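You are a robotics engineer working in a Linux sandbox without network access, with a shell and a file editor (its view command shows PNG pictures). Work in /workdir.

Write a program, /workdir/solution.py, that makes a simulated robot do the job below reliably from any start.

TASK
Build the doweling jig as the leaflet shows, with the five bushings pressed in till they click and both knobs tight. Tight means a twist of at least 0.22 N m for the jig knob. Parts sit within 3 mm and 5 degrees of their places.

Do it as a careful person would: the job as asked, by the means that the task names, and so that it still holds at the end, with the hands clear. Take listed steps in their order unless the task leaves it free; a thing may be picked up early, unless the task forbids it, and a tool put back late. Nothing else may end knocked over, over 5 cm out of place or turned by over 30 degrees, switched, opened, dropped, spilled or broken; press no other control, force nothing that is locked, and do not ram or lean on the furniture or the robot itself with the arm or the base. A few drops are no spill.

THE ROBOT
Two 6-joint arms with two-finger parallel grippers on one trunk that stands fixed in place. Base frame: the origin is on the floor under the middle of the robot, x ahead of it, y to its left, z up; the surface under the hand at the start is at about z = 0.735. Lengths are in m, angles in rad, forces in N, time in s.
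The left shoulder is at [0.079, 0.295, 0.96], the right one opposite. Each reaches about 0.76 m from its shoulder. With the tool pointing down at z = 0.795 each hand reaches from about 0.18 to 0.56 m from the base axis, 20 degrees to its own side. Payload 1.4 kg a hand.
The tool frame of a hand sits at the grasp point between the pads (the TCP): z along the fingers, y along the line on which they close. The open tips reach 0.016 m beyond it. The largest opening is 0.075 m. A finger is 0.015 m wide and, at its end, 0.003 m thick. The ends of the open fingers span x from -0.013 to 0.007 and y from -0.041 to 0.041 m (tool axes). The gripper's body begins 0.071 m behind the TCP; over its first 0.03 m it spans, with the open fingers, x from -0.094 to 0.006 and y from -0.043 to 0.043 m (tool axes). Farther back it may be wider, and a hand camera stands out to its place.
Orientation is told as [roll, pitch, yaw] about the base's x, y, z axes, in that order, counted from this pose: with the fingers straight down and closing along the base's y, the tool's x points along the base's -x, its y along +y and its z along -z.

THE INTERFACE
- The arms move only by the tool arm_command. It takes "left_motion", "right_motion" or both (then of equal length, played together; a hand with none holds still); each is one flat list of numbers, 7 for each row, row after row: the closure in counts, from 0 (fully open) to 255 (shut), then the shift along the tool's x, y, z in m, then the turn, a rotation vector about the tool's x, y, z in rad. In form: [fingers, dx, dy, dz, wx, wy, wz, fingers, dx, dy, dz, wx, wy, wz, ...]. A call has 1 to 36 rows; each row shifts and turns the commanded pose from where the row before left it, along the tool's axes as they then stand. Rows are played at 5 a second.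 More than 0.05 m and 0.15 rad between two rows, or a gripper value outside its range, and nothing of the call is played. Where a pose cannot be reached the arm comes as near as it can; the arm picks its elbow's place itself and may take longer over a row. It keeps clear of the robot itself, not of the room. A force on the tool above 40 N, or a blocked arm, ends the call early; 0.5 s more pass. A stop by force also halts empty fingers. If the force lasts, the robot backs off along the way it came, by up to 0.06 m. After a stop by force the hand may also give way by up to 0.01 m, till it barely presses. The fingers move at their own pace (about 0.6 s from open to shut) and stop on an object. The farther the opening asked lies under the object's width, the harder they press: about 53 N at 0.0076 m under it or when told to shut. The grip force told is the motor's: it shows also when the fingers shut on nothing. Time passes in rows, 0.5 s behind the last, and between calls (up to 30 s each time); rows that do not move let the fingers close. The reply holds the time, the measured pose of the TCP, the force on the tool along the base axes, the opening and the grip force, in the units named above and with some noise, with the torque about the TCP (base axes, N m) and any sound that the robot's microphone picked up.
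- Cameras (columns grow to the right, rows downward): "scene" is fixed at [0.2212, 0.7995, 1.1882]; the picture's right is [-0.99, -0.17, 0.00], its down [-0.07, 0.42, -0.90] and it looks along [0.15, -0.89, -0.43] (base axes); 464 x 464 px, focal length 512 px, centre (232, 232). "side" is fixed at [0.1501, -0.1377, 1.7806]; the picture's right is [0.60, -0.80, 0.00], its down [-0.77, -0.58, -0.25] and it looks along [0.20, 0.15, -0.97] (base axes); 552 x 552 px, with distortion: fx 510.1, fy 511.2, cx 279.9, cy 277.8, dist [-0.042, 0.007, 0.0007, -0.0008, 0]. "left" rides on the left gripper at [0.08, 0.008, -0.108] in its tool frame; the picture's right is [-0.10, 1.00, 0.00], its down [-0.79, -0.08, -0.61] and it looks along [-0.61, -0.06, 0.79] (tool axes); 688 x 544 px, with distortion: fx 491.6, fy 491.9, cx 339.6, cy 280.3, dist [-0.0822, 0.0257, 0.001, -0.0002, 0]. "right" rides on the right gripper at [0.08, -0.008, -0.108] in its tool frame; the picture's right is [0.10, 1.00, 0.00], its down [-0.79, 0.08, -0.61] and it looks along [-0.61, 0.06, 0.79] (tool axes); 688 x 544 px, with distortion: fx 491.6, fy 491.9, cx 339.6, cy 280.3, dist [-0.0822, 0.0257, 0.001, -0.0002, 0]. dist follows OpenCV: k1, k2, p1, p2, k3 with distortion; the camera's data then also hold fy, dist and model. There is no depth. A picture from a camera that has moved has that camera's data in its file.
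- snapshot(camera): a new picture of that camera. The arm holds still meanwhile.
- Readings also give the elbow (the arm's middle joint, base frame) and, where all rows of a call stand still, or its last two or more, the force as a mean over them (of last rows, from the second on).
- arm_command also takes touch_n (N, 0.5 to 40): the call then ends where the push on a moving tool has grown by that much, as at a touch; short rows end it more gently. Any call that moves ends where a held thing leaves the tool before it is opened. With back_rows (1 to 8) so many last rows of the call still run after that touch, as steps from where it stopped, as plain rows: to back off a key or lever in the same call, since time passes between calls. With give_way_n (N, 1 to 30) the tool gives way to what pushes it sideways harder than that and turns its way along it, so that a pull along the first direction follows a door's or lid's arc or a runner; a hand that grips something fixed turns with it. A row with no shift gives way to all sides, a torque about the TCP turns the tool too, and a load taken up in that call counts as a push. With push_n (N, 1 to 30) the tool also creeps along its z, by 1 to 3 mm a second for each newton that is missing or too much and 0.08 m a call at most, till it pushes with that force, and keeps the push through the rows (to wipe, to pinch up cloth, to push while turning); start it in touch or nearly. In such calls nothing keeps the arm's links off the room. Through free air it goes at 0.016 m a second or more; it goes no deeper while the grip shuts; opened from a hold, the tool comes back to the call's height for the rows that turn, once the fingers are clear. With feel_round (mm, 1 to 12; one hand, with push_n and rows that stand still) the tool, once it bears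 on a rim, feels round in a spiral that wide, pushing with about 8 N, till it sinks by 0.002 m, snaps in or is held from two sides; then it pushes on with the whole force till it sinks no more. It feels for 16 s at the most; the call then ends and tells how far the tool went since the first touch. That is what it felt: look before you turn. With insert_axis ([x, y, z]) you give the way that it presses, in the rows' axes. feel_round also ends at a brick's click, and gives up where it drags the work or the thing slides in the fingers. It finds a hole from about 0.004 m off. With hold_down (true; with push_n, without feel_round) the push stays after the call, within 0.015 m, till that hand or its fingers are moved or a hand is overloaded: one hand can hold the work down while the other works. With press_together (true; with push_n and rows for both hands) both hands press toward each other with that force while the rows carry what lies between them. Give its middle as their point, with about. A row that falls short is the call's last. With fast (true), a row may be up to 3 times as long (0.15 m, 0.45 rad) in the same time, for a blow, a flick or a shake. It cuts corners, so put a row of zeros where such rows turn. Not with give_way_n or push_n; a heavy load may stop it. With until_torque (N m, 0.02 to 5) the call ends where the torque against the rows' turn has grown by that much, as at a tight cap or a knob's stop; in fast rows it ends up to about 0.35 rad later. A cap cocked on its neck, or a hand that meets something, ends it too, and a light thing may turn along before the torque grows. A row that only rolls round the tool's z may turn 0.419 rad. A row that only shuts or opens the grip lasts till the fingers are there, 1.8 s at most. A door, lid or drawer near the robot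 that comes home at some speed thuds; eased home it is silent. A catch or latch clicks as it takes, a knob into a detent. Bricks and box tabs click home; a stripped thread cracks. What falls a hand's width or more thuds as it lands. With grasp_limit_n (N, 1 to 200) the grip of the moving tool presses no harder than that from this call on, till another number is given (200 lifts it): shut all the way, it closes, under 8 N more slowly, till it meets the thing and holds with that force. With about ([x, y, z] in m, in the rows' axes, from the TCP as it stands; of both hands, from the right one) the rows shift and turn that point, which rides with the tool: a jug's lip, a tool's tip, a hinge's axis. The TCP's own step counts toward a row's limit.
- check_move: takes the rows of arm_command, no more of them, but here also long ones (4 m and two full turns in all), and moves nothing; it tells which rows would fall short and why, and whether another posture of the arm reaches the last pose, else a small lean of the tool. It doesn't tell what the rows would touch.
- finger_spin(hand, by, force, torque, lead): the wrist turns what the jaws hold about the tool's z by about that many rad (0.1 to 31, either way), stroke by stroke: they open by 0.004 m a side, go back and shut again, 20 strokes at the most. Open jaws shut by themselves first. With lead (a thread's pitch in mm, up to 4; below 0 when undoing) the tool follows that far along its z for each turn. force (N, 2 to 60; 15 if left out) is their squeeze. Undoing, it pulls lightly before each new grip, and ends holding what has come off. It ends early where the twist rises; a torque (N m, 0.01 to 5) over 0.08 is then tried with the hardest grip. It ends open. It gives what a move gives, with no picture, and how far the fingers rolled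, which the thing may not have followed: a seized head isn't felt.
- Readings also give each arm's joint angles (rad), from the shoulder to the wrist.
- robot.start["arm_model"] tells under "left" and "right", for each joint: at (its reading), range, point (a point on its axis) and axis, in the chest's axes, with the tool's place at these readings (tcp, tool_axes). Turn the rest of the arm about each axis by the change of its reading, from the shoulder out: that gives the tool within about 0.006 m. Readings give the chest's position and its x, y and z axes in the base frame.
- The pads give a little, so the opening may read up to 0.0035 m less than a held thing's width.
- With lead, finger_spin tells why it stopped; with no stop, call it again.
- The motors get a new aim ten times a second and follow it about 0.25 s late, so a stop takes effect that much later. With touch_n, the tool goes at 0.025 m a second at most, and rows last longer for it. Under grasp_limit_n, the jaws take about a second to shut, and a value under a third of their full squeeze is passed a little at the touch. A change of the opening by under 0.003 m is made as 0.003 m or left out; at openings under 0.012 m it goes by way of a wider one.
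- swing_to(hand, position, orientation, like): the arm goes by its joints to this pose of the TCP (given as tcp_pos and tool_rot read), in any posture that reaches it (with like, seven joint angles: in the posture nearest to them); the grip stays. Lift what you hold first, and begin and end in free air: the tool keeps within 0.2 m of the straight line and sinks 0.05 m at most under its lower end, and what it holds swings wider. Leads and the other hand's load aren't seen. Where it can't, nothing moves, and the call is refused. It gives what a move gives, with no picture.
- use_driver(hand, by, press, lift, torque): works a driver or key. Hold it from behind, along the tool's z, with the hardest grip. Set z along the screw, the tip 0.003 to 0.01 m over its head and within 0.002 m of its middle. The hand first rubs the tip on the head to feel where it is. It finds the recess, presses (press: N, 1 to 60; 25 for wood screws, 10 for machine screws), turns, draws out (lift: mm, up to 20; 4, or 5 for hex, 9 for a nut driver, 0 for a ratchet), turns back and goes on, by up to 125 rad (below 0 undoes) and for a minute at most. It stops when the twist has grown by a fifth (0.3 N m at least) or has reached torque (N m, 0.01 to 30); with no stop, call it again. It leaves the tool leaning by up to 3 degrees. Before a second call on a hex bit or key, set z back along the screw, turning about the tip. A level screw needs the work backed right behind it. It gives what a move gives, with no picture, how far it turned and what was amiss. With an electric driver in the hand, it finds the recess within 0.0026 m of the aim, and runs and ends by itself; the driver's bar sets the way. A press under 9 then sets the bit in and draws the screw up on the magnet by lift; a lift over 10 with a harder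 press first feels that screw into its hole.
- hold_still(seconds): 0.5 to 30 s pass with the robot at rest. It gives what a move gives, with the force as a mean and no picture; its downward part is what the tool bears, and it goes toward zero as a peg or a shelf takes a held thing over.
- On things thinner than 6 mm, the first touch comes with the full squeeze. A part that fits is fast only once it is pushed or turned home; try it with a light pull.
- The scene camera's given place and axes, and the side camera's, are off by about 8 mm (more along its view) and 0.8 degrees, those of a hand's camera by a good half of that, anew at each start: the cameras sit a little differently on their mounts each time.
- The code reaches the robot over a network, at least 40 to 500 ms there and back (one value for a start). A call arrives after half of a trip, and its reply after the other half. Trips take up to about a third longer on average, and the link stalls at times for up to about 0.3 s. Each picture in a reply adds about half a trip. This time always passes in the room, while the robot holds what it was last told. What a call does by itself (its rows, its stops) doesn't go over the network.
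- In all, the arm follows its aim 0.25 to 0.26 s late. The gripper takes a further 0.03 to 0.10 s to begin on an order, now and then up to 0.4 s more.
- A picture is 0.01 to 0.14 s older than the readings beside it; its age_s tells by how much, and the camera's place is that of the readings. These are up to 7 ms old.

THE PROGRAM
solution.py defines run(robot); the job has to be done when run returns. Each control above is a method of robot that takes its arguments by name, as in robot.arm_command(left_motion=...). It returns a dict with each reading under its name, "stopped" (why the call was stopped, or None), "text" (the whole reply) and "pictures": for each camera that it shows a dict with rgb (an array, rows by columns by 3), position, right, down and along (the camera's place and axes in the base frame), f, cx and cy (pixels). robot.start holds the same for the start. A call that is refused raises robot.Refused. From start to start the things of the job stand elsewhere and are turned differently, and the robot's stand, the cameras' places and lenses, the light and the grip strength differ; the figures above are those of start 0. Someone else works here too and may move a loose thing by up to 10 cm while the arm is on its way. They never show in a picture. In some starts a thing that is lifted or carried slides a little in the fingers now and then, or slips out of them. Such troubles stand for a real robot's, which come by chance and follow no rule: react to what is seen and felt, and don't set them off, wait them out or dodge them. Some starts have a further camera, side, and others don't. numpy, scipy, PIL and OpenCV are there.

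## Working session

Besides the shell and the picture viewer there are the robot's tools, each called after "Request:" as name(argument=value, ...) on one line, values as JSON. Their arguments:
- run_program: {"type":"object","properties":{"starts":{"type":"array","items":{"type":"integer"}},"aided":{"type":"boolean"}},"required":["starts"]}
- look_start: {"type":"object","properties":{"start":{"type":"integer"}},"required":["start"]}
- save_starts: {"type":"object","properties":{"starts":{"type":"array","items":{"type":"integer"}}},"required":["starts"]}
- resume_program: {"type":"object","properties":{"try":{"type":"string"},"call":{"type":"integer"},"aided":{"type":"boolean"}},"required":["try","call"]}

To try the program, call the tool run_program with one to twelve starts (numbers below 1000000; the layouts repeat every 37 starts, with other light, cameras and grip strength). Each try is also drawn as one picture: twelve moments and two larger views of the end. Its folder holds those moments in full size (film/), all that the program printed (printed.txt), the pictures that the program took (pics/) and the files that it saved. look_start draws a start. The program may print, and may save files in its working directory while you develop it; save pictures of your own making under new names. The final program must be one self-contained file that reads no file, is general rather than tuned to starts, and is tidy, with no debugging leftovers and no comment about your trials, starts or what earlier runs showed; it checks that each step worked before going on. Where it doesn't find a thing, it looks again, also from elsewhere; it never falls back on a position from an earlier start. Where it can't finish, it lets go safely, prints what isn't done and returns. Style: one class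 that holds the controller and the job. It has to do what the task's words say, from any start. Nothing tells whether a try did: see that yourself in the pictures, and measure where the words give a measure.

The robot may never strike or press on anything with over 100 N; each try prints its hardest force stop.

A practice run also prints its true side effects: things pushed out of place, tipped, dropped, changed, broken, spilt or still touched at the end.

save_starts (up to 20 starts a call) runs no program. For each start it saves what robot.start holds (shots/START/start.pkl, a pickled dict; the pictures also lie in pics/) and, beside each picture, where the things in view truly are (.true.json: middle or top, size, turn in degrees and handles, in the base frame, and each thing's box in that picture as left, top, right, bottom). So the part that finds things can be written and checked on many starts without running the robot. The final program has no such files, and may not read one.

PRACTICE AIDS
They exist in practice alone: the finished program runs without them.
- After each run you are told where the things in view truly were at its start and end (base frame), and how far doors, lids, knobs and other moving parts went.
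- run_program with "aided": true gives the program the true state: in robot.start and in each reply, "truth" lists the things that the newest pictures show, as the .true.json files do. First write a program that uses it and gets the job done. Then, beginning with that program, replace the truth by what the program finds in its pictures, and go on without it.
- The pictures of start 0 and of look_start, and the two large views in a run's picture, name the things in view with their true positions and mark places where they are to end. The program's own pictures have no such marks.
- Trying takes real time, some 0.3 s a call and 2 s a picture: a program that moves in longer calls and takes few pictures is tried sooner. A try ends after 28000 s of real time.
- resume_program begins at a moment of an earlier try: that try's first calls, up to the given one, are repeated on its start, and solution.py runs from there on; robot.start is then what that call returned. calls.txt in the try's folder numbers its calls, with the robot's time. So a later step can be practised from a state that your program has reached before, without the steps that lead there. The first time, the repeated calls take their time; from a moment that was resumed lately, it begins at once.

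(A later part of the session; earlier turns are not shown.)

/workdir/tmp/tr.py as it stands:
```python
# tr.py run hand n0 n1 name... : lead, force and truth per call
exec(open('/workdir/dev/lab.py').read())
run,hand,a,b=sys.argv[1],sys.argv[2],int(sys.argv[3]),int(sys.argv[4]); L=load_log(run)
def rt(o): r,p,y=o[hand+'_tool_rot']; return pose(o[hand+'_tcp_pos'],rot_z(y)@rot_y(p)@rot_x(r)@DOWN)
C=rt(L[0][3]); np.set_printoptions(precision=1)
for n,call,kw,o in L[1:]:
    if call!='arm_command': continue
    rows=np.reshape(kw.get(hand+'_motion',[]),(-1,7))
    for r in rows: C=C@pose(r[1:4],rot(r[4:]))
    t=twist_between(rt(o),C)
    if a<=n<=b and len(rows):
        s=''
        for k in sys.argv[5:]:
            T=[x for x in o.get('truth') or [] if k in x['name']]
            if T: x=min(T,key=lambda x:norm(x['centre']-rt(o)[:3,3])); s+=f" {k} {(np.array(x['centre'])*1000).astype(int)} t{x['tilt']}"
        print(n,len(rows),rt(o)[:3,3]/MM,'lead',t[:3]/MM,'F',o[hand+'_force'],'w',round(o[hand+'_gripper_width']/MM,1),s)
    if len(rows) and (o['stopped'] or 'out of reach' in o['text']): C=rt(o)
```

```bash
cd /workdir && cat dev/a_geom.py dev/c_parts.py
```

```text
from contextlib import suppress
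from copy import deepcopy
from itertools import product
from types import SimpleNamespace as Record

import cv2
import numpy as np
from scipy.spatial.transform import Rotation

MM = 1e-3
DEG = np.pi / 180
UP = np.array([0.0, 0.0, 1.0])
TABLE = 0.735
HANDS = ("left", "right")
SIDE = {"left": 1.0, "right": -1.0}

# ---------------------------------------------------------------- poses (4 x 4)


def rot_x(a):
    c, s = np.cos(a), np.sin(a)
    return np.array([[1, 0, 0], [0, c, -s], [0, s, c]])


def rot_y(a):
    c, s = np.cos(a), np.sin(a)
    return np.array([[c, 0, s], [0, 1, 0], [-s, 0, c]])


def rot_z(a):
    c, s = np.cos(a), np.sin(a)
    return np.array([[c, -s, 0], [s, c, 0], [0, 0, 1]])


def rot(vector):
    return cv2.Rodrigues(np.asarray(vector, float))[0]


def rot_vector(matrix):
    return Rotation.from_matrix(matrix).as_rotvec()


def pose(position=(0, 0, 0), axes=np.eye(3)):
    out = np.eye(4)
    out[:3, :3], out[:3, 3] = axes, position
    return out


def inverse(frame):
    return pose(-frame[:3, :3].T @ frame[:3, 3], frame[:3, :3].T)


def place(frame, points):
    return np.asarray(points) @ frame[:3, :3].T + frame[:3, 3]


def local(frame, points):
    return (np.asarray(points) - frame[:3, 3]) @ frame[:3, :3]


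def shifted(frame, offset):
    return pose(offset) @ frame


def twisted(frame, twist):
    """The frame shifted by twist[:3] and turned about its own origin by twist[3:]."""
    return pose(frame[:3, 3] + twist[:3], rot(twist[3:]) @ frame[:3, :3])


def turned(frame, centre, angle):
    """The frame turned about the vertical through a point."""
    return pose(centre, rot_z(angle)) @ shifted(frame, -np.asarray(centre))


def twist_between(a, b):
    return np.r_[b[:3, 3] - a[:3, 3], rot_vector(b[:3, :3] @ a[:3, :3].T)]


def heading(vector):
    return np.arctan2(vector[1], vector[0])


def wrap(angle, period=2 * np.pi):
    return (angle + period / 2) % period - period / 2


def norm(vector):
    return float(np.linalg.norm(vector))


# ---------------------------------------------------------------- the arms

DOWN = np.diag([-1.0, 1.0, -1.0])
LINKS = np.array([[20, 0, 0], [0, 0, 264], [245, 0, 60], [0, 0, -74], [0, 0, 0], [-44, 0, -166.3]]) * MM
JOINT_LOW = np.array([-2.5, -1.535, -1.535, -3.106, -1.535, -2.059])
JOINT_HIGH = np.array([2.5, 2.059, 1.483, -0.035, 1.535, 2.059])
STIFFNESS = np.array([80, 80, 80, 10, 10, 10])
FOREARM, ELBOW_BEND = np.hypot(0.245, 0.06), np.arctan2(0.245, 0.06)


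def shoulder(hand):
    return np.array([0.06, 0.3 * SIDE[hand], 0.96])


def chain(hand, joints, trunk=np.eye(4)):
    """The tool's pose, and a point on and the direction of each joint's axis."""
    at, axes, points, directions = place(trunk, shoulder(hand)), trunk[:3, :3], [], []
    for turn, axis, angle, link in zip((rot_z, rot_y, rot_y, rot_y, rot_x, rot_z), (2, 1, 1, 1, 0, 2), joints, LINKS):
        axes = axes @ turn(angle)
        points.append(at)
        directions.append(axes[:, axis])
        at = at + axes @ link
    return pose(at, axes @ DOWN), np.array(points), np.array(directions)


def solve_joints(hand, tools):
    """Elbow-up joint angles for one or many tool poses; past its reach the arm is stretched out."""
    axes = tools[..., :3, :3] @ DOWN
    x, y, z = np.moveaxis(tools[..., :3, 3] - axes @ LINKS[5] - shoulder(hand), -1, 0)
    swing = np.arctan2(y, x)
    cos, sin = np.cos(swing)[..., None], np.sin(swing)[..., None]
    ahead, aside = cos * axes[..., 0, :] + sin * axes[..., 1, :], cos * axes[..., 1, :] - sin * axes[..., 0, :]
    pitch = np.arctan2(ahead[..., 2], axes[..., 2, 2])
    out, up, upper = np.hypot(x, y) - LINKS[0, 0] - LINKS[3, 2] * np.sin(pitch), z - LINKS[3, 2] * np.cos(pitch), LINKS[1, 2]
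    bend = np.arccos(np.clip((out**2 + up**2 - upper**2 - FOREARM**2) / (2 * upper * FOREARM), -1, 1))
    lift = np.arctan2(out, up) - np.arctan2(FOREARM * np.sin(bend), upper + FOREARM * np.cos(bend))
    elbow = bend - ELBOW_BEND
    return np.stack([swing, lift, elbow, pitch - lift - elbow, np.arcsin(np.clip(-aside[..., 2], -1, 1)),
                     np.arctan2(aside[..., 0], aside[..., 1])], -1)


def joint_margin(joints):
    """How far (rad) each posture is from a joint's end or a stretched elbow."""
    return np.minimum(np.minimum(joints - JOINT_LOW, JOINT_HIGH - joints).min(-1), 0.4 * (joints[..., 2] + ELBOW_BEND).clip(0)**2)


def within_range(hand, tool):
    return chain(hand, np.clip(solve_joints(hand, tool), JOINT_LOW + 0.05, JOINT_HIGH - 0.05))[0]


# An arm's calibration: 6 joint zero errors, the camera's shift and turn on its mount, 5 gains for the sag
# of the joints under the arm's weight, the play that the 6 joints have taken up, and the trunk's shift and lean.
MOUNT, PLAY, TRUNK = slice(6, 12), slice(17, 23), slice(23, 29)
JOINT_PLAY = np.array([0.15, 0.08, 0.1, 0.2, 0.2, 0.25]) * DEG
CALIBRATION_MEAN = np.r_[np.zeros(12), np.array([0.04, 0.2, 0.25, 0.25, 0.3]) * DEG, np.zeros(12)]
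CALIBRATION_SPREAD = np.r_[np.full(6, 2.2 * DEG), np.full(3, 5.5 * MM), np.full(3, 0.45 * DEG),
                           np.array([0.03, 0.1, 0.1, 0.2, 0.2]) * DEG, JOINT_PLAY,
                           np.full(3, 0.8 * MM), np.full(3, 0.15 * DEG)]
SHARED_SPREAD = np.r_[np.zeros(TRUNK.start + 2), 3 * MM, 1.2 * DEG, 1.2 * DEG, 0]
CHEST = pose((0, 0, 0.96))


def error_basis(hand, joints):
    """The matrix that turns a calibration into the joints' errors in this posture."""
    tool, points, directions = chain(hand, joints)
    weights = ((points[1] + points[2]) / 2, 11.8), ((points[2] + points[3]) / 2, 9.8), (points[3], 4.4), \
        (points[4], 3.9), (place(tool, (-0.044, 0, -0.11)), 6.9)
    load = [sum(w * ((at[0] - points[j, 0]) * directions[j, 1] - (at[1] - points[j, 1]) * directions[j, 0])
                for at, w in weights[j - 1:]) for j in (1, 3, 4)]
    basis = np.eye(6, TRUNK.stop) + np.eye(6, TRUNK.stop, PLAY.start)
    basis[[1, 3, 4, 3, 4], 12 + np.arange(5)] = load[0], np.tanh(load[1] / 0.1), np.tanh(load[2] / 0.1), *load[1:]
    return basis


def screws(at, axes):
    """Shifts along and turns about these axes through a point, as motions (v, w) of the base frame."""
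    return np.block([[axes, np.cross(at, axes.T).T], [np.zeros((3, 3)), axes]])


# ---------------------------------------------------------------- the jig and the gripper

BED_TOP, BAR_TOP, STUD_TOP, STUD_X, STUD_Y = 32, 92, 109, 110, -7.5
HEAD, SHANK = 10, 17
PEGS = (-55, 28.5), (55, 28.5), (-70, -1.5), (-70, -27.5)


def bushing(head, shank, bore):
    return [drum(head, 0, HEAD - 0.7, rims=(True, False)), drum(shank, 1.5 - SHANK, 0, rims=(False, True)),
            drum(shank - 1.6, -SHANK, 0.5 - SHANK, rims=(True, False)), drum(head - 1.4, HEAD - 0.7, HEAD, rims=(False, True)),
            ring(bore + 1.4, HEAD), ring(bore, -SHANK, facing=-1)]


SHAPES = {
    "bed": [block(279.2, 109.1, 4.3, BED_TOP - 0.3)]
    + [drum(7.8, *span, x, STUD_Y) for x in (-STUD_X, STUD_X) for span in ((BED_TOP, BAR_TOP), (BAR_TOP, STUD_TOP))]
    + [drum(8, BED_TOP, BED_TOP + 10, x, y, rims=(True, False)) for x, y in PEGS],
    "holder": [block(124, 84, 0, 26)],
    "leaflet": [block(100, 450, 0, 305)],
    "bar": [block(259.8, 37.9, 0, 19.9)] + [ring(d, 20, x) for x, d in
                                      ((-110, 9.1), (-62, 11.4), (-33, 14.4), (0, 17.4), (33, 14.4), (62, 11.4), (110, 9.1))],
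    "fence": [block(169.7, 19.8, 0, 31.9)],
    "stop": [block(47.8, 21.8, 0, 27.8)],
    "spacer": [drum(29.9, 0, 39.9), ring(8.9, 39.9), ring(8.9, 0, facing=-1)],
    "washer": [drum(25.9, 0, 8), ring(8.7, 8), ring(8.7, 0, facing=-1)],
    "knob": [drum(35.2, 13.3, 25.6, lobes=2.75), drum(21.5, 0, 13.3)],
    "small bushing": bushing(16.9, 10.8, 6.2),
    "medium bushing": bushing(19.9, 13.8, 8.2),
    "large bushing": bushing(22.9, 16.8, 10.2),
}

RADIUS = {kind: np.linalg.norm(points_on(shape), axis=1).max() for kind, shape in SHAPES.items()}
HEADS = {"small bushing": 17, "medium bushing": 20, "large bushing": 23}
FOOTPRINTS = {"bar": (0.262, 0.04), "holder": (0.126, 0.086), "fence": (0.172, 0.026)}
# The ranges of each kind's lightness, redness and yellowness against the bench.
COLOURS = {
    "bar": (0.1, 0.7, -0.08, 0.1, -0.05, 0.2), "holder": (0, 0.5, -0.05, 0.25, 0.15, 0.45),
    "fence": (-1.2, -0.25, 0.15, 0.45, 0.1, 0.4), "stop": (-0.9, -0.05, 0.4, 0.8, 0.1, 0.4),
    "spacer": (-0.55, 0.05, 0.17, 0.45, 0.42, 0.9), "washer": (-0.4, 0.7, -0.06, 0.07, -0.06, 0.1),
    "knob": (-1.3, -0.15, -0.05, 0.1, -0.05, 0.13), "small bushing": (-0.8, 0.3, 0.05, 0.33, 0.2, 1.5),
    "medium bushing": (-0.45, 0.6, -0.05, 0.08, -0.05, 0.12), "large bushing": (-1.8, -0.6, -0.08, 0.08, -0.13, 0.06),
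}
PLINTH = [block(360, 860, 792, 857)]

# A finger in the tool's frame (mm): for each z, how far its back lies outside of its pad, and the x of its heel.
FINGER_Z = np.array([-56, -50, -30, -13, 0, 5, 10, 16])
FINGER_BACK = np.array([22, 21.74, 13.45, 6.4, 4.09, 3.26, 2.42, 0.38])
FINGER_HEEL = np.array([-70, -64, -45.56, -30.1, -19.8, -15.94, -11.1, -5.35])
FINGER_FRONT, FINGER_TIP = 7, 16
OPEN = 0.075


def finger_corners(width, side):
    y = side * (width / 2 / MM + np.r_[FINGER_BACK, 0 * FINGER_Z, 0 * FINGER_Z])
    return np.c_[np.r_[np.full(2 * len(FINGER_Z), FINGER_FRONT), FINGER_HEEL], y, np.tile(FINGER_Z, 3)] * MM


def finger_edges(width):
    """Points and tangents of the edges of the open fingers that the hand's camera sees."""
    back, heel = np.linspace(13, -48, 30), np.linspace(15, -28, 22)
    lines = [np.c_[FINGER_FRONT + 0 * back, np.interp(back, FINGER_Z, FINGER_BACK), back],
             np.c_[np.interp(heel, FINGER_Z, FINGER_HEEL), np.interp(heel, [-30, -10, 5], [1.58, 0.32, 0]), heel],
             np.linspace((4, 0, FINGER_TIP), (-5, 0, FINGER_TIP), 6)]
    lines = [(line * MM + (0, width / 2, 0)) * (1, side, 1) for line in lines for side in (-1, 1)]
    return np.vstack(lines), np.vstack([np.gradient(line, axis=0) for line in lines])


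def gripper_points(width):
    """Points on the hand in the tool's frame, and the room that each of them needs."""
    z = np.array([16, 11, 5, -3, -12, -22, -33, -45, -56])
    back, heel = np.interp(z, FINGER_Z, FINGER_BACK), np.interp(z, FINGER_Z, FINGER_HEEL)
    finger = np.vstack([np.c_[FINGER_FRONT + share * (heel - FINGER_FRONT), width / 2 / MM + out * back, z]
                        for share, out in ((0, 0), (0, 1), (0.33, 0.8), (0.67, 0.6), (1, 0.2))])
    finger = np.vstack([finger, [(x, width / 2 / MM + out, -63) for x in (-94, -78) for out in (4, 22)]])
    palm = [(x, y, -71) for x in np.linspace(-82, 7, 6) for y in np.linspace(-43, 43, 6)]
    sides = [(x, y, -95) for x in (-82, -38, 7) for y in (-43, 43)] + [(-82, 0, -112), (20, 0, -122), (45, 0, -122)]
    camera = [(x, y, z) for x, z in ((70, -115), (90, -101), (104, -120), (85, -134)) for y in (-20, 0, 20)]
    wrist = [(-44 + r * np.cos(a), r * np.sin(a), z) for a in np.arange(8) * np.pi / 4 for r, z in ((30, -135), (80, -195))]
    groups = finger, finger * (1, -1, 1), palm, sides, camera, wrist
    slack = 2 * [np.interp(finger[:, 2], (-56, -12, 16), (7, 3, 1.5))] + [np.full(len(group), 10) for group in groups[2:]]
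    return np.vstack(groups) * MM, np.concatenate(slack) * MM


def grips(width, height, pad, floor, turns=(0, 180), leans=range(-50, 36, 5), offsets=(0,), rolls=(0,), least=-3):
    """Ways to hold a part (mm and degrees), as the tool's pose in the part's frame: the pad's point (x, z) lies
    at this height on the part's axis, or higher if the fingertips would be below the floor. A block may be taken with
    the hand rolled about its length; it then tips into line with the pads as they close. In a good grip the
    opening reads at least so much less than the width."""
    hold, take, cost = [], [], []
    for turn, lean, offset, roll in product(turns, leans, offsets, rolls):
        axes = rot_z(turn * DEG) @ rot_y(lean * DEG) @ DOWN
        at = (offset, 0, height) - axes @ (pad[0], 0, pad[1])
        at[2] = max(at[2], floor - min(axes[2] @ (x, 0, FINGER_TIP) for x in (FINGER_FRONT, FINGER_HEEL[-1])))
        middle = pose((0, 0, height * MM))
        hold.append(pose(at * MM, axes))
        take.append(middle @ pose(axes=rot_x(roll * DEG)) @ inverse(middle) @ hold[-1])
        cost.append((offset / 40)**2 + abs(roll) / 8)
    return Record(width=np.full(len(hold), width * MM), least=np.full(len(hold), least * MM), firm=np.full(len(hold), True),
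                  hold=np.array(hold), take=np.array(take), cost=np.array(cost))


def showing_ends(grip, half, top):
    """Makes those grips on a long part dear in which the hand's camera sees neither of its ends."""
    sights = np.array([local(hold, np.array([(-half, 0, top), (half, 0, top)]) * MM) for hold in grip.hold]) - (0.08, 0, -0.108)
    grip.cost += np.clip((abs(np.arctan2(-sights[..., 0], sights[..., 2]) / DEG - 30).min(1) - 13) / 3, 0, 2.5)
    return grip


def rest(grip, height=0, tip=0, centre=0, step=360, period=360, spin=0):
    """A way to lie on the bench, spun about the own z and tipped about y: its frame, the turns about the vertical that
    look different, and its grips. A tipped part keeps the grips that come from above, raised as the bench demands."""
    frame = pose((-centre * MM, 0, TABLE + height * MM), rot_y(tip * DEG) @ rot_z(spin * DEG))
    if tip:
        tools = frame @ grip.hold
        tips = np.array([(x * MM, side * (grip.width[0] / 2 + GAP + MM), FINGER_TIP * MM)
                         for x in (FINGER_FRONT, FINGER_HEEL[-1]) for side in (-1, 1)])
        lift = np.maximum(TABLE + MM - tools[:, 2, 3] - (tools[:, 2, :3] @ tips.T).min(1), 0)
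        back = lift * -tools[:, 2, 2]
        grip.hold[:, :3, 3] += lift[:, None] * frame[2, :3]
        grip.take, grip.cost = grip.hold, 3 * abs(tools[:, 2, 1]) + lift / (1.2 * MM)
        kept = (back < 2.3 * MM) & (lift < 4 * MM) & (tools[:, 2, 2] < -0.35) & (abs(tools[:, 2, 1]) < 0.55)
        grip = Record(**{name: values[kept] for name, values in vars(grip).items()})
    return Record(frame=frame, turns=wrap(np.arange(0, period, step), period) * DEG, grip=grip)


def upside_down(width, height, top, turns, period):
    """On its head. The hand cannot turn the part quite onto its side; it is let go short of that, and tips over."""
    leans, alike = np.array([-50, -45, -40, -35, 35, 40]), [wrap(turn - side, period) + side for side in (0, 180) for turn in turns]
    way = rest(grips(width, height, (0.5, 12), -99, np.tile(turns, 2), 180 + leans), top, 180, 0, 12, period)
    way.grip.hold = grips(width, height, (0.5, 12), -99, alike, 180 + 1.5 * leans).hold
    return way


def bushing_rests(head):
    """On its side, on its shank and on its head. On its side it is taken square across the head or, only to move it,
    by the shank, askew or from end to end."""
    side = rest(grips(head, 5, (0.5, 11.5), -9, ACROSS, ANY_LEAN, least=0.5), 0.491 * head, 79, -3.5, 15)
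    others = [rest(grips(head - 6, -10, (0.5, 12), -99, ACROSS, ANY_LEAN), 0.491 * head, 79, -3.5).grip]
    for width, x, turns in (head + 3, 8.5, (15, 30, 150, 165)), (29, 0, (60, 75, 90, 105, 120)):
        others.append(grips(width, 5, (0.5, 12), 1.5, np.r_[turns, np.add(turns, 180)]))
        others[-1].hold = others[-1].take = inverse(side.frame) @ pose((x * MM, 0, TABLE)) @ others[-1].hold
    for loose in others:
        loose.cost, loose.firm = loose.cost + 1 + 4 * (loose is others[0]), ~loose.firm
        side.grip = Record(**{name: np.concatenate([values, getattr(loose, name)]) for name, values in vars(side.grip).items()})
    standing = rest(grips(head, 5, (0.5, 10), -9, ALL_ROUND, range(-55, 36, 5)), SHANK)
    return [side, standing, upside_down(head - 6, -8, HEAD, ALL_ROUND, 1)]


GAP, LET_GO, HOVER, SWEEP, PUSH = np.array([4, 3, 45, 2.5, 40]) * MM
DEAR, DETOUR = 4.0, 1.5
ALL_ROUND, ACROSS, LOBES = range(0, 360, 15), np.add.outer((0, 180), range(-30, 31, 10)).ravel(), range(18, 360, 36)
ANY_LEAN, ROLLS = range(-180, 180, 5), (0, -6, 6, -12, 12, -18, 18, -25, 25)
# The ways in which each kind can rest, the usual one first.
RESTS = {
    "bar": [rest(grips(38, 11, (-2, 8), 2.5, offsets=(0, -16, 16, -47, 47)), step=15, period=180)],
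    "fence": [rest(showing_ends(grips(20, 22, (-2, 6), 9, offsets=(0, -20, 20, -40, 40), rolls=ROLLS), 85, 32), step=15, period=180)],
    "stop": [rest(grips(22, 19, (-2, 7), 8, rolls=ROLLS), step=12, period=180)],
    "spacer": [rest(grips(30, 27, (-2, 6), 12, ALL_ROUND)), rest(grips(30, 24, (-1, 9), -99, ACROSS, ANY_LEAN), 15, 90, 20, 15, 180)],
    "washer": [rest(grips(26, 4, (0.5, 12), 1.5, ALL_ROUND))],
    "knob": [rest(grips(38, 20, (-1, 8), 8, LOBES), step=12, period=72),
             *(rest(grips(38, 20, (-1, 8), -99, LOBES, ANY_LEAN), height, tip, -15, 15, spin=spin)
               for height, tip in ((8.7, -54), (20, -90)) for spin in (0, 24, 48)),
             upside_down(21.5, 5, 25.6, LOBES, 72)],
    **{kind: bushing_rests(head) for kind, head in HEADS.items()},
}
RESTS["large bushing"].insert(0, RESTS["large bushing"].pop(1))
KNOB_HOLDS = grips(38, 20, (-1, 8), 8, (0,), range(-40, 31, 10)).hold
PITCH, TIGHT, ARC_STEP = 1.25 * MM, 0.45, 6 * DEG
# The spread of a held part's pose in the tool's frame: as it was taken, after a slide, and after a long one.
HOLD_SPREADS = np.array([[0.8, 0.4, 0.8, 0.4, 0.5, 0.4], [3, 0.5, 3, 1, 8, 1], [6, 1, 6, 4, 20, 4]]) * np.repeat([MM, DEG], 3)


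def laid_out(way, spot):
    """The frames of a thing that rests this way over a spot (x, y, height above the bench)."""
    return np.array([pose(spot, rot_z(turn)) @ way.frame for turn in way.turns])


def rest_of(part):
    return max(RESTS[part.kind], key=lambda way: way.frame[2, :3] @ part.frame[2, :3])


def leading_points(kind):
    """The points of a part that first meet its hole, pegs or studs."""
    if kind in ("bar", "fence", "stop"):
        return np.array([(0.75 * RADIUS[kind] * side, 0, 0) for side in (-1, 1)])
    return np.array([(0, 0, -SHANK * MM * (kind in HEADS))])


def facing(spot, yaws, leans):
    """Poses of the tool at a spot, for all these turns and leans (degrees)."""
    return np.array([pose(spot, rot_z(yaw * DEG) @ rot_y(lean * DEG) @ DOWN) for yaw, lean in product(yaws, leans)])


def poking(leans, rolls=(0,)):
    """Poses of the shut hand, so leaned and rolled (degrees), that have the fingertips' lowest point at the origin."""
    tools = np.concatenate([facing((0, 0, 0), ALL_ROUND, leans) @ pose(axes=rot_x(roll * DEG)) for roll in rolls])
    corners = np.array([(x, 0, FINGER_TIP) for x in (FINGER_FRONT, FINGER_HEEL[-1])]) * MM
    lowest = np.exp(-tools[:, 2, :3] @ corners.T / MM)
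    return tools @ np.array([pose(-tip) for tip in lowest @ corners / lowest.sum(1, keepdims=True)])


def new_seat(kind, x, y, z, entry, turns=ALL_ROUND, proud=0):
    """A part's place in the bed's frame (mm), from how far above it is guided, its equally good turns, and how much
    higher it rests till it is pressed or screwed home."""
    return Record(kind=kind, frames=np.array([pose(np.array([x, y, z]) * MM, rot_z(turn * DEG)) for turn in turns]),
                  entry=entry * MM, proud=proud * MM, part=None, frame=None, done=False)


def seats():
    """The places of the parts, in the order of the leaflet."""
    ends = -STUD_X, STUD_X
    return [new_seat("stop", -70, -14.5, BED_TOP, 14, (90, 270)), new_seat("fence", 0, 28.5, BED_TOP, 14, (0, 180)),
            *(new_seat("spacer", x, STUD_Y, BED_TOP, STUD_TOP - BED_TOP) for x in ends),
            new_seat("bar", 0, STUD_Y, BAR_TOP - 20, STUD_TOP - BAR_TOP + 20, (0, 180)),
            *(new_seat(size + " bushing", x, STUD_Y, BAR_TOP, SHANK, proud=2) for size, x in
              (("small", -62), ("medium", -33), ("large", 0), ("medium", 33), ("small", 62))),
            *(new_seat("washer", x, STUD_Y, BAR_TOP, STUD_TOP - BAR_TOP) for x in ends),
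            *(new_seat("knob", x, STUD_Y, BAR_TOP + 8, STUD_TOP - BAR_TOP - 8, range(0, 360, 12), 7) for x in ends)]


# Where the hands go to look over the bench: x, y, z, lean and turn.
LOOKOUTS = {
    "left": ((0.35, 0.33, 1.01, -0.35, -1.3), (0.4, 0.31, 0.98, 0.15, -1.3), (0.36, 0.19, 1.03, -0.3, -1.3),
             (0.36, 0.09, 1.01, -0.15, -1.2), (0.46, 0.08, 0.97, -0.25, 0.1), (0.45, 0.16, 0.99, 0.3, 1.6)),
    "right": ((0.42, -0.39, 0.98, -0.25, 1.3), (0.44, -0.29, 0.98, -0.15, 1.4), (0.42, -0.16, 1.0, 0.25, -1.6),
              (0.46, -0.27, 0.97, -0.05, -1.6), (0.39, -0.41, 0.97, 0.05, -1.7), (0.39, -0.39, 0.99, 0.25, -1.9)),
}
SURVEY_OFFSETS = (0, 0, 0), (-0.04, 0.04, 0.02), (-0.02, -0.05, 0.03), (0.03, 0.02, -0.02)
MIDDLE = np.array([0.46, -0.14, TABLE])
SURE, LIKELY, FAINT = 0.52, 0.42, 0.28
```

```bash
cd /workdir && grep -v "sight \|sightings" runs/022_start32/notes.txt | cut -c1-220 | sed -n '/checkpoint bar/,$p' | head -60; python3 tmp/tr.py 022_start32 right 100 135 "guide bar" | cut -c1-200;  python3 tmp/tr.py 022_start32 left 100 135 "guide bar" | cut -c1-200
```

```text
[172 253s] == checkpoint bar
[172 253s] plan bar right cost 0.0 stage False lean 0>0 roll 0 aslant 0 0s
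[176 265s]   refind bar 1.03 TRUE [0.259, -0.022, 0.745] y-95.0 t0
[181 271s]   picked bar width 37.4/38 51.1
[182 273s]   ! arm_command stopped in row 5 (right hand): the held thing left the tool; the commanded pose is now the measured one ['heard: thud', 'stopped in row 5 (right hand): the held thing left the tool; the command
[182 273s] MISHAP the bar slipped out
[185 277s]   look_at [ 0.27 -0.02  0.73] 0.2 ['right']
[185 277s]   found bar 0.72 [303.14 -17.17 735.  ]
[185 277s] plan_push 12.581303369394893 right [-0.01 -0.05  0.  ] TRUE [0.302, -0.026, 0.754] y-96.0 t90
[188 310s]   refind bar -1.0 TRUE [0.302, -0.026, 0.754] y-96.0 t90
[192 318s] MISHAP no hand could bring the bar from where it lay
[197 324s]   look_at [ 0.3  -0.05  0.73] 0.2 ['right']
[197 324s]   found bar 0.62 [298.   -45.29 735.  ]
[197 324s] plan_push 12.947725350457228 left [-0.01 -0.05  0.  ] TRUE [0.297, -0.055, 0.754] y-96.0 t90
[201 357s]   refind bar -1.0 TRUE [0.297, -0.055, 0.754] y-96.0 t90
[205 366s] MISHAP no hand could bring the bar from where it lay
[210 371s]   look_at [ 0.29 -0.08  0.73] 0.2 ['left']
[213 376s]   look_at [0.39 0.02 0.73] 0.2 ['left']
[217 382s]   look_at [ 0.39 -0.18  0.73] 0.2 ['right']
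[220 390s]   look_at [ 0.19 -0.18  0.73] 0.2 ['right']
[220 390s]   found bar 0.65 [294.21 -67.64 735.  ]
[220 390s] plan_push 12.104033839360538 right [-0.01 -0.05  0.  ] TRUE [0.292, -0.081, 0.754] y-96.0 t90
[223 423s]   refind bar -1.0 TRUE [0.292, -0.081, 0.754] y-96.0 t90
[228 432s] MISHAP no hand could bring the bar from where it lay
[233 437s]   look_at [ 0.29 -0.11  0.73] 0.2 ['right']
[236 441s]   look_at [ 0.39 -0.01  0.73] 0.2 ['right']
[239 446s]   look_at [ 0.39 -0.21  0.73] 0.2 ['right']
[239 446s]   found bar 0.55 [ 271.93 -122.14  735.  ]
[239 446s] plan bar right cost 0.0 stage False lean 0>0 roll 0 aslant 0 0s
[242 452s]   refind bar 0.32 TRUE [0.28, -0.12, 0.754] y-94.0 t90
[242 452s]   picked bar width 59.9/38 0.1
[242 452s] MISHAP the bar does not end where it did
[247 458s]   look_at [ 0.28 -0.12  0.73] 0.2 ['right']
[250 462s]   look_at [ 0.38 -0.02  0.73] 0.2 ['right']
[253 467s]   look_at [ 0.38 -0.22  0.73] 0.2 ['right']
[256 472s]   look_at [ 0.18 -0.22  0.73] 0.2 ['right']
[259 476s]   look_at [ 0.18 -0.02  0.73] 0.2 ['right']
[278 503s]   found bar 0.52 [ 275.93 -120.93  735.  ]
[278 503s] survey 70 s real; lacking []
[278 503s] plan bar left cost 0.1 stage False lean 10>10 roll 0 aslant 0 0s
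[282 536s]   refind bar 0.28 TRUE [0.28, -0.12, 0.754] y-94.0 t90
[282 536s]   picked bar width 59.9/38 0.0
[282 536s] MISHAP the bar does not end where it did
[288 547s]   look_at [ 0.27 -0.12  0.73] 0.2 ['right']
[291 552s]   look_at [ 0.37 -0.02  0.73] 0.2 ['right']
[294 556s]   look_at [ 0.37 -0.22  0.73] 0.2 ['right']
[298 565s]   look_at [ 0.17 -0.22  0.73] 0.2 ['left']
[301 570s]   look_at [ 0.17 -0.02  0.73] 0.2 ['left']
[301 570s]   found bar 0.62 [ 284.71 -115.86  735.  ]
[301 570s] plan_push 3.5910892800180925 right [-0.01  0.05  0.  ] TRUE [0.28, -0.12, 0.754] y-94.0 t90
[305 592s]   refind bar 0.39 TRUE [0.28, -0.12, 0.754] y-94.0 t90
[305 592s] MISHAP the bar does not end where it did
[310 598s]   look_at [ 0.28 -0.12  0.73] 0.2 ['right']
[313 603s]   look_at [ 0.38 -0.02  0.73] 0.2 ['right']
[313 603s]   found bar 0.63 [ 273.79 -150.07  735.  ]
[313 603s] plan bar right cost 0.6 stage False lean 15>15 roll 0 aslant 0 0s
[316 611s]   refind bar 0.2 TRUE [0.28, -0.12, 0.754] y-94.0 t90
[316 611s]   picked bar width 59.9/38 0.1
100 2 [325.  159.  764.7] lead [-0.8 -0.7 -2.5] F [-0.2, -0.4, 0.2] w 38.5  guide bar [259 -22 745] t0
101 2 [324.9 158.7 764.7] lead [-0.7 -0.4 -2.5] F [0.5, -0.3, 1.0] w 27.0  guide bar [259 -22 745] t0
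102 3 [323.6 159.8 814.4] lead [ 0.2 -1.   1.6] F [-0.4, 0.0, -0.3] w 27.0  guide bar [259 -22 745] t0
103 19 [386.6  68.7 901. ] lead [-0.4 -1.1 -2.8] F [-0.6, -0.9, -0.2] w 27.0  guide bar [259 -22 745] t0
104 2 [386.3  67.9 885.7] lead [-0.3 -1.5 -2.4] F [1.5, -1.1, 0.8] w 27.0  guide bar [259 -22 745] t0
106 2 [385.6  66.8 877.3] lead [ 0.9 -1.9 -1. ] F [-0.9, 1.3, 0.4] w 27.0  guide bar [259 -22 745] t0
107 2 [386.5  66.6 877.4] lead [ 1.2 -2.1  0.2] F [-0.4, 0.3, -0.6] w 27.0  guide bar [259 -22 745] t0
109 2 [387.5  65.5 876.7] lead [ 0.3 -0.9 -2.1] F [0.6, 0.3, 0.4] w 27.0  guide bar [259 -22 745] t0
110 2 [387.7  65.4 874.9] lead [ 0.1 -0.8 -3.3] F [0.1, -1.0, 0.5] w 27.0  guide bar [259 -22 745] t0
111 2 [387.3  65.6 871.7] lead [ 0.5 -1.  -3.1] F [-0.4, -0.1, 0.1] w 27.0  guide bar [259 -22 745] t0
112 2 [387.4  65.2 865.1] lead [ 0.7 -1.1 -2.5] F [-1.1, -1.0, 0.2] w 27.0  guide bar [259 -22 745] t0
113 2 [387.1  64.7 859.5] lead [ 1.2 -1.  -3. ] F [-0.7, 1.6, -0.1] w 27.0  guide bar [259 -22 745] t0
114 2 [387.3  64.7 858.1] lead [ 0.9 -1.5 -7.6] F [-0.1, -0.1, 3.5] w 27.0  guide bar [259 -22 745] t0
115 11 [386.8  64.  853.4] lead [ 4.7 -7.1 -0.9] F [-0.9, 3.2, -0.2] w 27.0  guide bar [259 -22 745] t0
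116 2 [386.6  64.4 847.7] lead [ 1.4 -1.8 -0.5] F [1.3, -0.2, 0.0] w 27.0  guide bar [259 -22 745] t0
117 2 [386.5  64.4 843.4] lead [ 1.4 -1.7 -2.2] F [0.4, -0.5, 0.7] w 27.0  guide bar [259 -22 745] t0
118 2 [386.9  64.2 839.2] lead [ 0.9 -1.6 -4.1] F [-0.4, 0.6, 0.9] w 27.0  guide bar [259 -22 745] t0
119 11 [385.1  63.6 836.4] lead [-4.7 -5.  -4. ] F [1.6, 0.9, 1.2] w 27.0  guide bar [259 -22 745] t0
120 2 [386.6  64.  831.8] lead [ 0.4 -1.8 -3.6] F [1.5, -1.6, 0.3] w 27.0  guide bar [259 -22 745] t0
121 11 [387.7  65.9 827.7] lead [ 4.7 -4.4 -1.1] F [-2.3, 1.3, -0.5] w 27.0  guide bar [259 -22 745] t0
122 2 [387.3  65.5 823.1] lead [ 0.8 -2.3 -2.3] F [-0.2, -0.1, -1.3] w 27.0  guide bar [259 -22 745] t0
123 2 [387.8  65.9 817.3] lead [ 0.5 -2.4 -2.6] F [3.0, -1.9, 0.1] w 27.0  guide bar [259 -22 745] t0
124 2 [387.4  65.4 811.9] lead [ 1.3 -1.6 -3.2] F [-0.4, -0.2, 0.7] w 27.0  guide bar [259 -22 745] t0
125 2 [387.6  65.6 805.4] lead [ 1.  -1.9 -2.8] F [0.3, -0.5, 0.5] w 27.0  guide bar [259 -22 745] t0
126 2 [387.5  65.6 800.2] lead [ 1.2 -1.8 -3.7] F [-0.2, -0.5, -0.4] w 27.0  guide bar [259 -22 745] t0
127 2 [386.8  66.4 799.9] lead [ 0.7 -0.8  0.3] F [0.2, -0.4, -0.2] w 27.0  guide bar [259 -22 745] t0
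128 2 [386.6  66.1 799.9] lead [ 0.9 -0.5  0.3] F [0.2, -0.2, -0.5] w 35.9  guide bar [259 -22 745] t0
130 6 [383.5  68.2 885.3] lead [ 3.5 -1.4  4.4] F [-1.5, 1.3, -1.5] w 35.9  guide bar [259 -22 745] t0
131 18 [338.3 281.4 812.7] lead [ 0.8  1.4 -0.8] F [1.6, 0.1, -0.7] w 51.8  guide bar [259 -22 745] t0
132 3 [340.4 283.  798.8] lead [-0.4  1.2 -3. ] F [0.5, 0.0, 0.7] w 51.8  guide bar [259 -22 745] t0
134 2 [338.4 285.9 790. ] lead [-0.4  0.6 -1.9] F [-0.7, 0.4, 0.8] w 37.7  guide bar [259 -22 745] t0
135 3 [337.9 286.9 774.1] lead [ 0.2 -0.9 -2.3] F [0.0, -0.2, 0.2] w 37.7  guide bar [259 -22 745] t0
```

```bash
cd /workdir && for s in 28 48 34 64 38 24 25 26 31 33; do echo "== $s"; grep -n "MISHAP\|pull\|plan_push\|SLID\|  ! " runs/022_start$s/notes.txt | grep -v "heard.*\(snap\|click\)" | cut -c1-210 | head -24; done
```

```text
== 28
228:[338 545s] plan_push 7.317342640910857 right [-0.02  0.04  0.  ] TRUE [0.706, 0.006, 0.744] y173.0 t79
231:[345 562s] MISHAP no hand could bring the medium bushing from where it lay
237:[354 577s] plan_push 6.986698522738484 left [-0.01  0.05  0.  ] TRUE [0.705, 0.021, 0.744] y83.0 t79
240:[361 597s] MISHAP no hand could bring the medium bushing from where it lay
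245:[367 609s] plan_push 9.212367231925448 left [-0.04 -0.03  0.  ] TRUE [0.707, 0.04, 0.744] y43.0 t79
248:[375 632s] MISHAP no hand could bring the medium bushing from where it lay
410:[566 955s]   pull True 0.6 [-3.5, -1.5, -6.6] TRUE [0.486, -0.13, 0.855] y-132.0 t0 [([0.482, -0.241, 0.79], 0)]
452:[645 1126s]   ! arm_command stopped in row 4 (right hand): the torque grew by the amount asked; the commanded pose is now the measured one ['stopped in row 4 (right hand): the torque grew by the amount aske
487:[684 1182s]   pull True 0.7 [-2.1, 0.1, -5.1] TRUE [0.463, -0.349, 0.856] y147.0 t1 [([0.48, -0.24, 0.791], 1)]
529:[775 1379s]   ! arm_command stopped in row 3 (right hand): the torque grew by the amount asked; the commanded pose is now the measured one ['stopped in row 3 (right hand): the torque grew by the amount aske
== 48
21:[22 66s] MISHAP the stop is not where it was
171:[265 486s] MISHAP the fingers did not get the medium bushing squarely
320:[436 799s] MISHAP the medium bushing would not go to its place
370:[522 988s] MISHAP something is in the way of the right hand
483:[645 1224s]   pull True 0.3 [-1.2, 0.6, -6.5] TRUE [0.43, -0.079, 0.855] y-103.0 t0 [([0.428, -0.189, 0.79], 0)]
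526:[742 1446s]   ! arm_command stopped in row 6 (right hand): the torque grew by the amount asked; the commanded pose is now the measured one ['stopped in row 6 (right hand): the torque grew by the amount aske
561:[784 1520s]   pull True 2.3 [-1.9, 0.0, -6.0] TRUE [0.41, -0.294, 0.857] y-166.0 t1 [([0.421, -0.185, 0.791], 0)]
603:[867 1726s]   ! arm_command stopped in row 3 (right hand): the torque grew by the amount asked; the commanded pose is now the measured one ['stopped in row 3 (right hand): the torque grew by the amount aske
== 34
38:[58 128s] MISHAP something is in the way of the right hand
397:[560 990s]   pull True 0.3 [-2.1, -2.6, -5.4] TRUE [0.535, -0.03, 0.855] y132.0 t0 [([0.531, -0.14, 0.79], 0)]
446:[685 1234s]   ! arm_command stopped in row 3 (right hand): the torque grew by the amount asked; the commanded pose is now the measured one ['stopped in row 3 (right hand): the torque grew by the amount aske
473:[726 1294s]   ! arm_command stopped in row 3 (right hand): the held thing left the tool; the commanded pose is now the measured one ['stopped in row 3 (right hand): the held thing left the tool; the command
475:[726 1294s] MISHAP the knob slipped out
498:[756 1346s]   pull True 0.5 [-3.5, -1.4, -7.9] TRUE [0.51, -0.248, 0.855] y147.0 t0 [([0.527, -0.139, 0.79], 0)]
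540:[843 1539s]   ! arm_command stopped in row 6 (right hand): the torque grew by the amount asked; the commanded pose is now the measured one ['stopped in row 6 (right hand): the torque grew by the amount aske
== 64
227:[320 523s] MISHAP the medium bushing has turned
232:[334 565s] MISHAP something is in the way of the left hand
237:[340 596s] MISHAP the medium bushing has turned
407:[559 957s]   SLID [-2.08  0.11  1.05] [-0.79 -1.13 -0.57] TRUE [0.538, -0.129, 0.873] y-156.0 t0
423:[568 971s]   pull True 0.2 [-2.4, -2.2, -3.6] TRUE [0.535, -0.13, 0.855] y138.0 t0 [([0.531, -0.24, 0.79], 0)]
466:[657 1176s]   ! arm_command stopped in row 3 (right hand): the torque grew by the amount asked; the commanded pose is now the measured one ['stopped in row 3 (right hand): the torque grew by the amount aske
501:[693 1232s]   pull True 1.5 [0.4, -0.4, -2.9] TRUE [0.516, -0.35, 0.856] y-19.0 t2 [([0.533, -0.241, 0.791], 1)]
543:[789 1444s]   ! arm_command stopped in row 4 (right hand): the torque grew by the amount asked; the commanded pose is now the measured one ['stopped in row 4 (right hand): the torque grew by the amount aske
== 38
215:[304 480s] MISHAP something is in the way of the left hand
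216:[306 482s]   ! arm_command stopped in row 2 (left hand): the force on the tool passed its limit at 40 N (the readings are from after the stop); the commanded pose is now the measured one ['left hand out of 
220:[311 505s]   ! arm_command stopped in row 3 (left hand): the force on the tool passed its limit at 40 N (the readings are from after the stop); the commanded pose is now the measured one ['stopped in row 3 
221:[312 506s]   ! arm_command stopped in row 2 (left hand): the force on the tool passed its limit at 40 N (the readings are from after the stop); the commanded pose is now the measured one ['stopped in row 2 
222:[314 508s]   ! arm_command stopped in row 2 (left hand): the force on the tool passed its limit at 40 N (the readings are from after the stop); the commanded pose is now the measured one ['left hand out of 
223:[315 510s]   ! arm_command stopped in row 3 (left hand): the force on the tool passed its limit at 40 N (the readings are from after the stop); the commanded pose is now the measured one ['stopped in row 3 
224:[317 512s]   ! arm_command stopped in row 1 (left hand): the force on the tool passed its limit at 40 N (the readings are from after the stop); the commanded pose is now the measured one ['left hand out of 
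225:[318 513s]   ! arm_command stopped in row 2 (left hand): the force on the tool passed its limit at 40 N (the readings are from after the stop); the commanded pose is now the measured one ['stopped in row 2 
226:[319 514s]   ! arm_command stopped in row 2 (left hand): the force on the tool passed its limit at 40 N (the readings are from after the stop); the commanded pose is now the measured one ['stopped in row 2 
228:[319 514s] MISHAP the hand did not get to the medium bushing
232:[324 550s] MISHAP the medium bushing is not where it was
405:[524 874s]   pull True 0.7 [-1.3, -0.7, -3.8] TRUE [0.43, -0.102, 0.855] y-143.0 t0 [([0.448, -0.211, 0.79], 0)]
447:[619 1065s]   ! arm_command stopped in row 4 (right hand): the torque grew by the amount asked; the commanded pose is now the measured one ['stopped in row 4 (right hand): the torque grew by the amount aske
482:[658 1129s]   pull False 8.0 [-0.6, 0.3, -1.1] TRUE [0.455, -0.323, 0.864] y-129.0 t4 [([0.446, -0.211, 0.79], 0)]
498:[671 1152s]   pull True 1.0 [-1.6, 1.5, -5.2] TRUE [0.454, -0.322, 0.855] y-129.0 t0 [([0.448, -0.212, 0.79], 0)]
541:[760 1335s]   ! arm_command stopped in row 3 (right hand): the torque grew by the amount asked; the commanded pose is now the measured one ['stopped in row 3 (right hand): the torque grew by the amount aske
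== 24
192:[275 432s] MISHAP the medium bushing did not click
387:[499 778s]   pull True 0.4 [-2.4, -3.7, -6.3] TRUE [0.387, 0.07, 0.855] y-23.0 t0 [([0.382, -0.04, 0.79], 0)]
394:[504 784s]   ! arm_command None ['right hand out of reach, approached as far as the arm can: row 3 (row 3: joint 4 at its end (1 is at the shoulder); short by 0.013 m and 0.0 rad)']
430:[581 962s]   ! arm_command stopped in row 5 (left hand): the torque grew by the amount asked; the commanded pose is now the measured one ['stopped in row 5 (left hand): the torque grew by the amount asked; 
466:[622 1021s]   pull True 0.7 [-1.9, 0.3, -6.0] TRUE [0.361, -0.148, 0.855] y38.0 t0 [([0.382, -0.04, 0.79], 0)]
508:[713 1222s]   ! arm_command stopped in row 4 (right hand): the torque grew by the amount asked; the commanded pose is now the measured one ['stopped in row 4 (right hand): the torque grew by the amount aske
== 25
86:[161 242s]   ! arm_command stopped in row 3 (right hand): the held thing left the tool; the commanded pose is now the measured one ['stopped in row 3 (right hand): the held thing left the tool; the commanded
87:[161 242s] MISHAP the bar slipped out
118:[209 309s]   ! arm_command stopped in row 1 (right hand): the held thing left the tool; the commanded pose is now the measured one ['stopped in row 1 (right hand): the held thing left the tool; the commande
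119:[209 309s] MISHAP the small bushing slipped out
197:[286 432s] MISHAP the large bushing is not where it was
393:[519 799s]   pull True 0.3 [-4.8, -5.3, -6.1] TRUE [0.435, 0.07, 0.855] y73.0 t0 [([0.431, -0.04, 0.79], 0)]
435:[611 989s]   ! arm_command stopped in row 5 (left hand): the torque grew by the amount asked; the commanded pose is now the measured one ['stopped in row 5 (left hand): the torque grew by the amount asked; 
470:[649 1042s]   pull False 6.1 [-2.5, 0.8, -0.9] TRUE [0.414, -0.147, 0.863] y-41.0 t0 [([0.433, -0.039, 0.79], 0)]
486:[663 1061s]   pull True 1.0 [-1.8, 0.0, -6.8] TRUE [0.415, -0.147, 0.856] y-41.0 t0 [([0.435, -0.039, 0.79], 0)]
528:[758 1259s]   ! arm_command stopped in row 4 (right hand): the torque grew by the amount asked; the commanded pose is now the measured one ['stopped in row 4 (right hand): the torque grew by the amount aske
== 26
414:[531 848s]   pull True 0.1 [-1.0, -2.4, -4.6] TRUE [0.486, 0.07, 0.855] y-16.0 t0 [([0.481, -0.04, 0.79], 0)]
457:[617 1040s]   ! arm_command stopped in row 4 (left hand): the torque grew by the amount asked; the commanded pose is now the measured one ['stopped in row 4 (left hand): the torque grew by the amount asked;
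492:[660 1104s]   pull True 0.4 [-2.1, -0.4, -5.0] TRUE [0.461, -0.149, 0.855] y-36.0 t0 [([0.481, -0.041, 0.79], 0)]
534:[762 1305s]   ! arm_command stopped in row 5 (right hand): the torque grew by the amount asked; the commanded pose is now the measured one ['stopped in row 5 (right hand): the torque grew by the amount aske
== 31
67:[120 256s] MISHAP the spacer is not where it was
378:[615 1261s]   SLID [ 3.53  0.02 -0.04] [ 0.87  4.94 -0.07] TRUE [0.411, -0.294, 0.858] y153.0 t3
421:[652 1332s]   pull True 1.0 [-1.7, -0.2, -7.4] TRUE [0.436, -0.08, 0.855] y40.0 t0 [([0.43, -0.19, 0.79], 0)]
464:[745 1559s]   ! arm_command stopped in row 4 (right hand): the torque grew by the amount asked; the commanded pose is now the measured one ['stopped in row 4 (right hand): the torque grew by the amount aske
499:[785 1631s]   pull True 0.7 [-2.7, 1.3, -5.3] TRUE [0.409, -0.298, 0.855] y122.0 t0 [([0.43, -0.189, 0.79], 0)]
541:[879 1863s]   ! arm_command stopped in row 3 (right hand): the torque grew by the amount asked; the commanded pose is now the measured one ['stopped in row 3 (right hand): the torque grew by the amount aske
== 33
282:[413 797s] plan_push 14.69225212502559 left [0.01 0.05 0.  ] TRUE [0.517, 0.026, 0.743] y84.0 t79
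284:[417 820s] MISHAP the small bushing is not where it was
289:[422 828s] plan_push 5.147564679824427 left [0.01 0.05 0.  ] TRUE [0.517, 0.026, 0.743] y84.0 t79
291:[425 849s] MISHAP the small bushing is not where it was
296:[431 862s] plan_push 15.738973215487489 right [0.01 0.05 0.  ] TRUE [0.517, 0.026, 0.743] y84.0 t79
299:[438 895s] MISHAP no hand could bring the small bushing from where it lay
416:[579 1148s]   pull True 3.3 [-3.2, -0.2, -7.3] TRUE [0.434, -0.082, 0.858] y-143.0 t1 [([0.43, -0.192, 0.791], 1)]
458:[673 1371s]   ! arm_command stopped in row 5 (right hand): the torque grew by the amount asked; the commanded pose is now the measured one ['stopped in row 5 (right hand): the torque grew by the amount aske
493:[717 1443s]   pull True 1.8 [-2.9, 1.4, -6.8] TRUE [0.411, -0.298, 0.856] y-135.0 t1 [([0.429, -0.19, 0.79], 1)]
535:[808 1654s]   ! arm_command stopped in row 3 (right hand): the torque grew by the amount asked; the commanded pose is now the measured one ['stopped in row 3 (right hand): the torque grew by the amount aske
```

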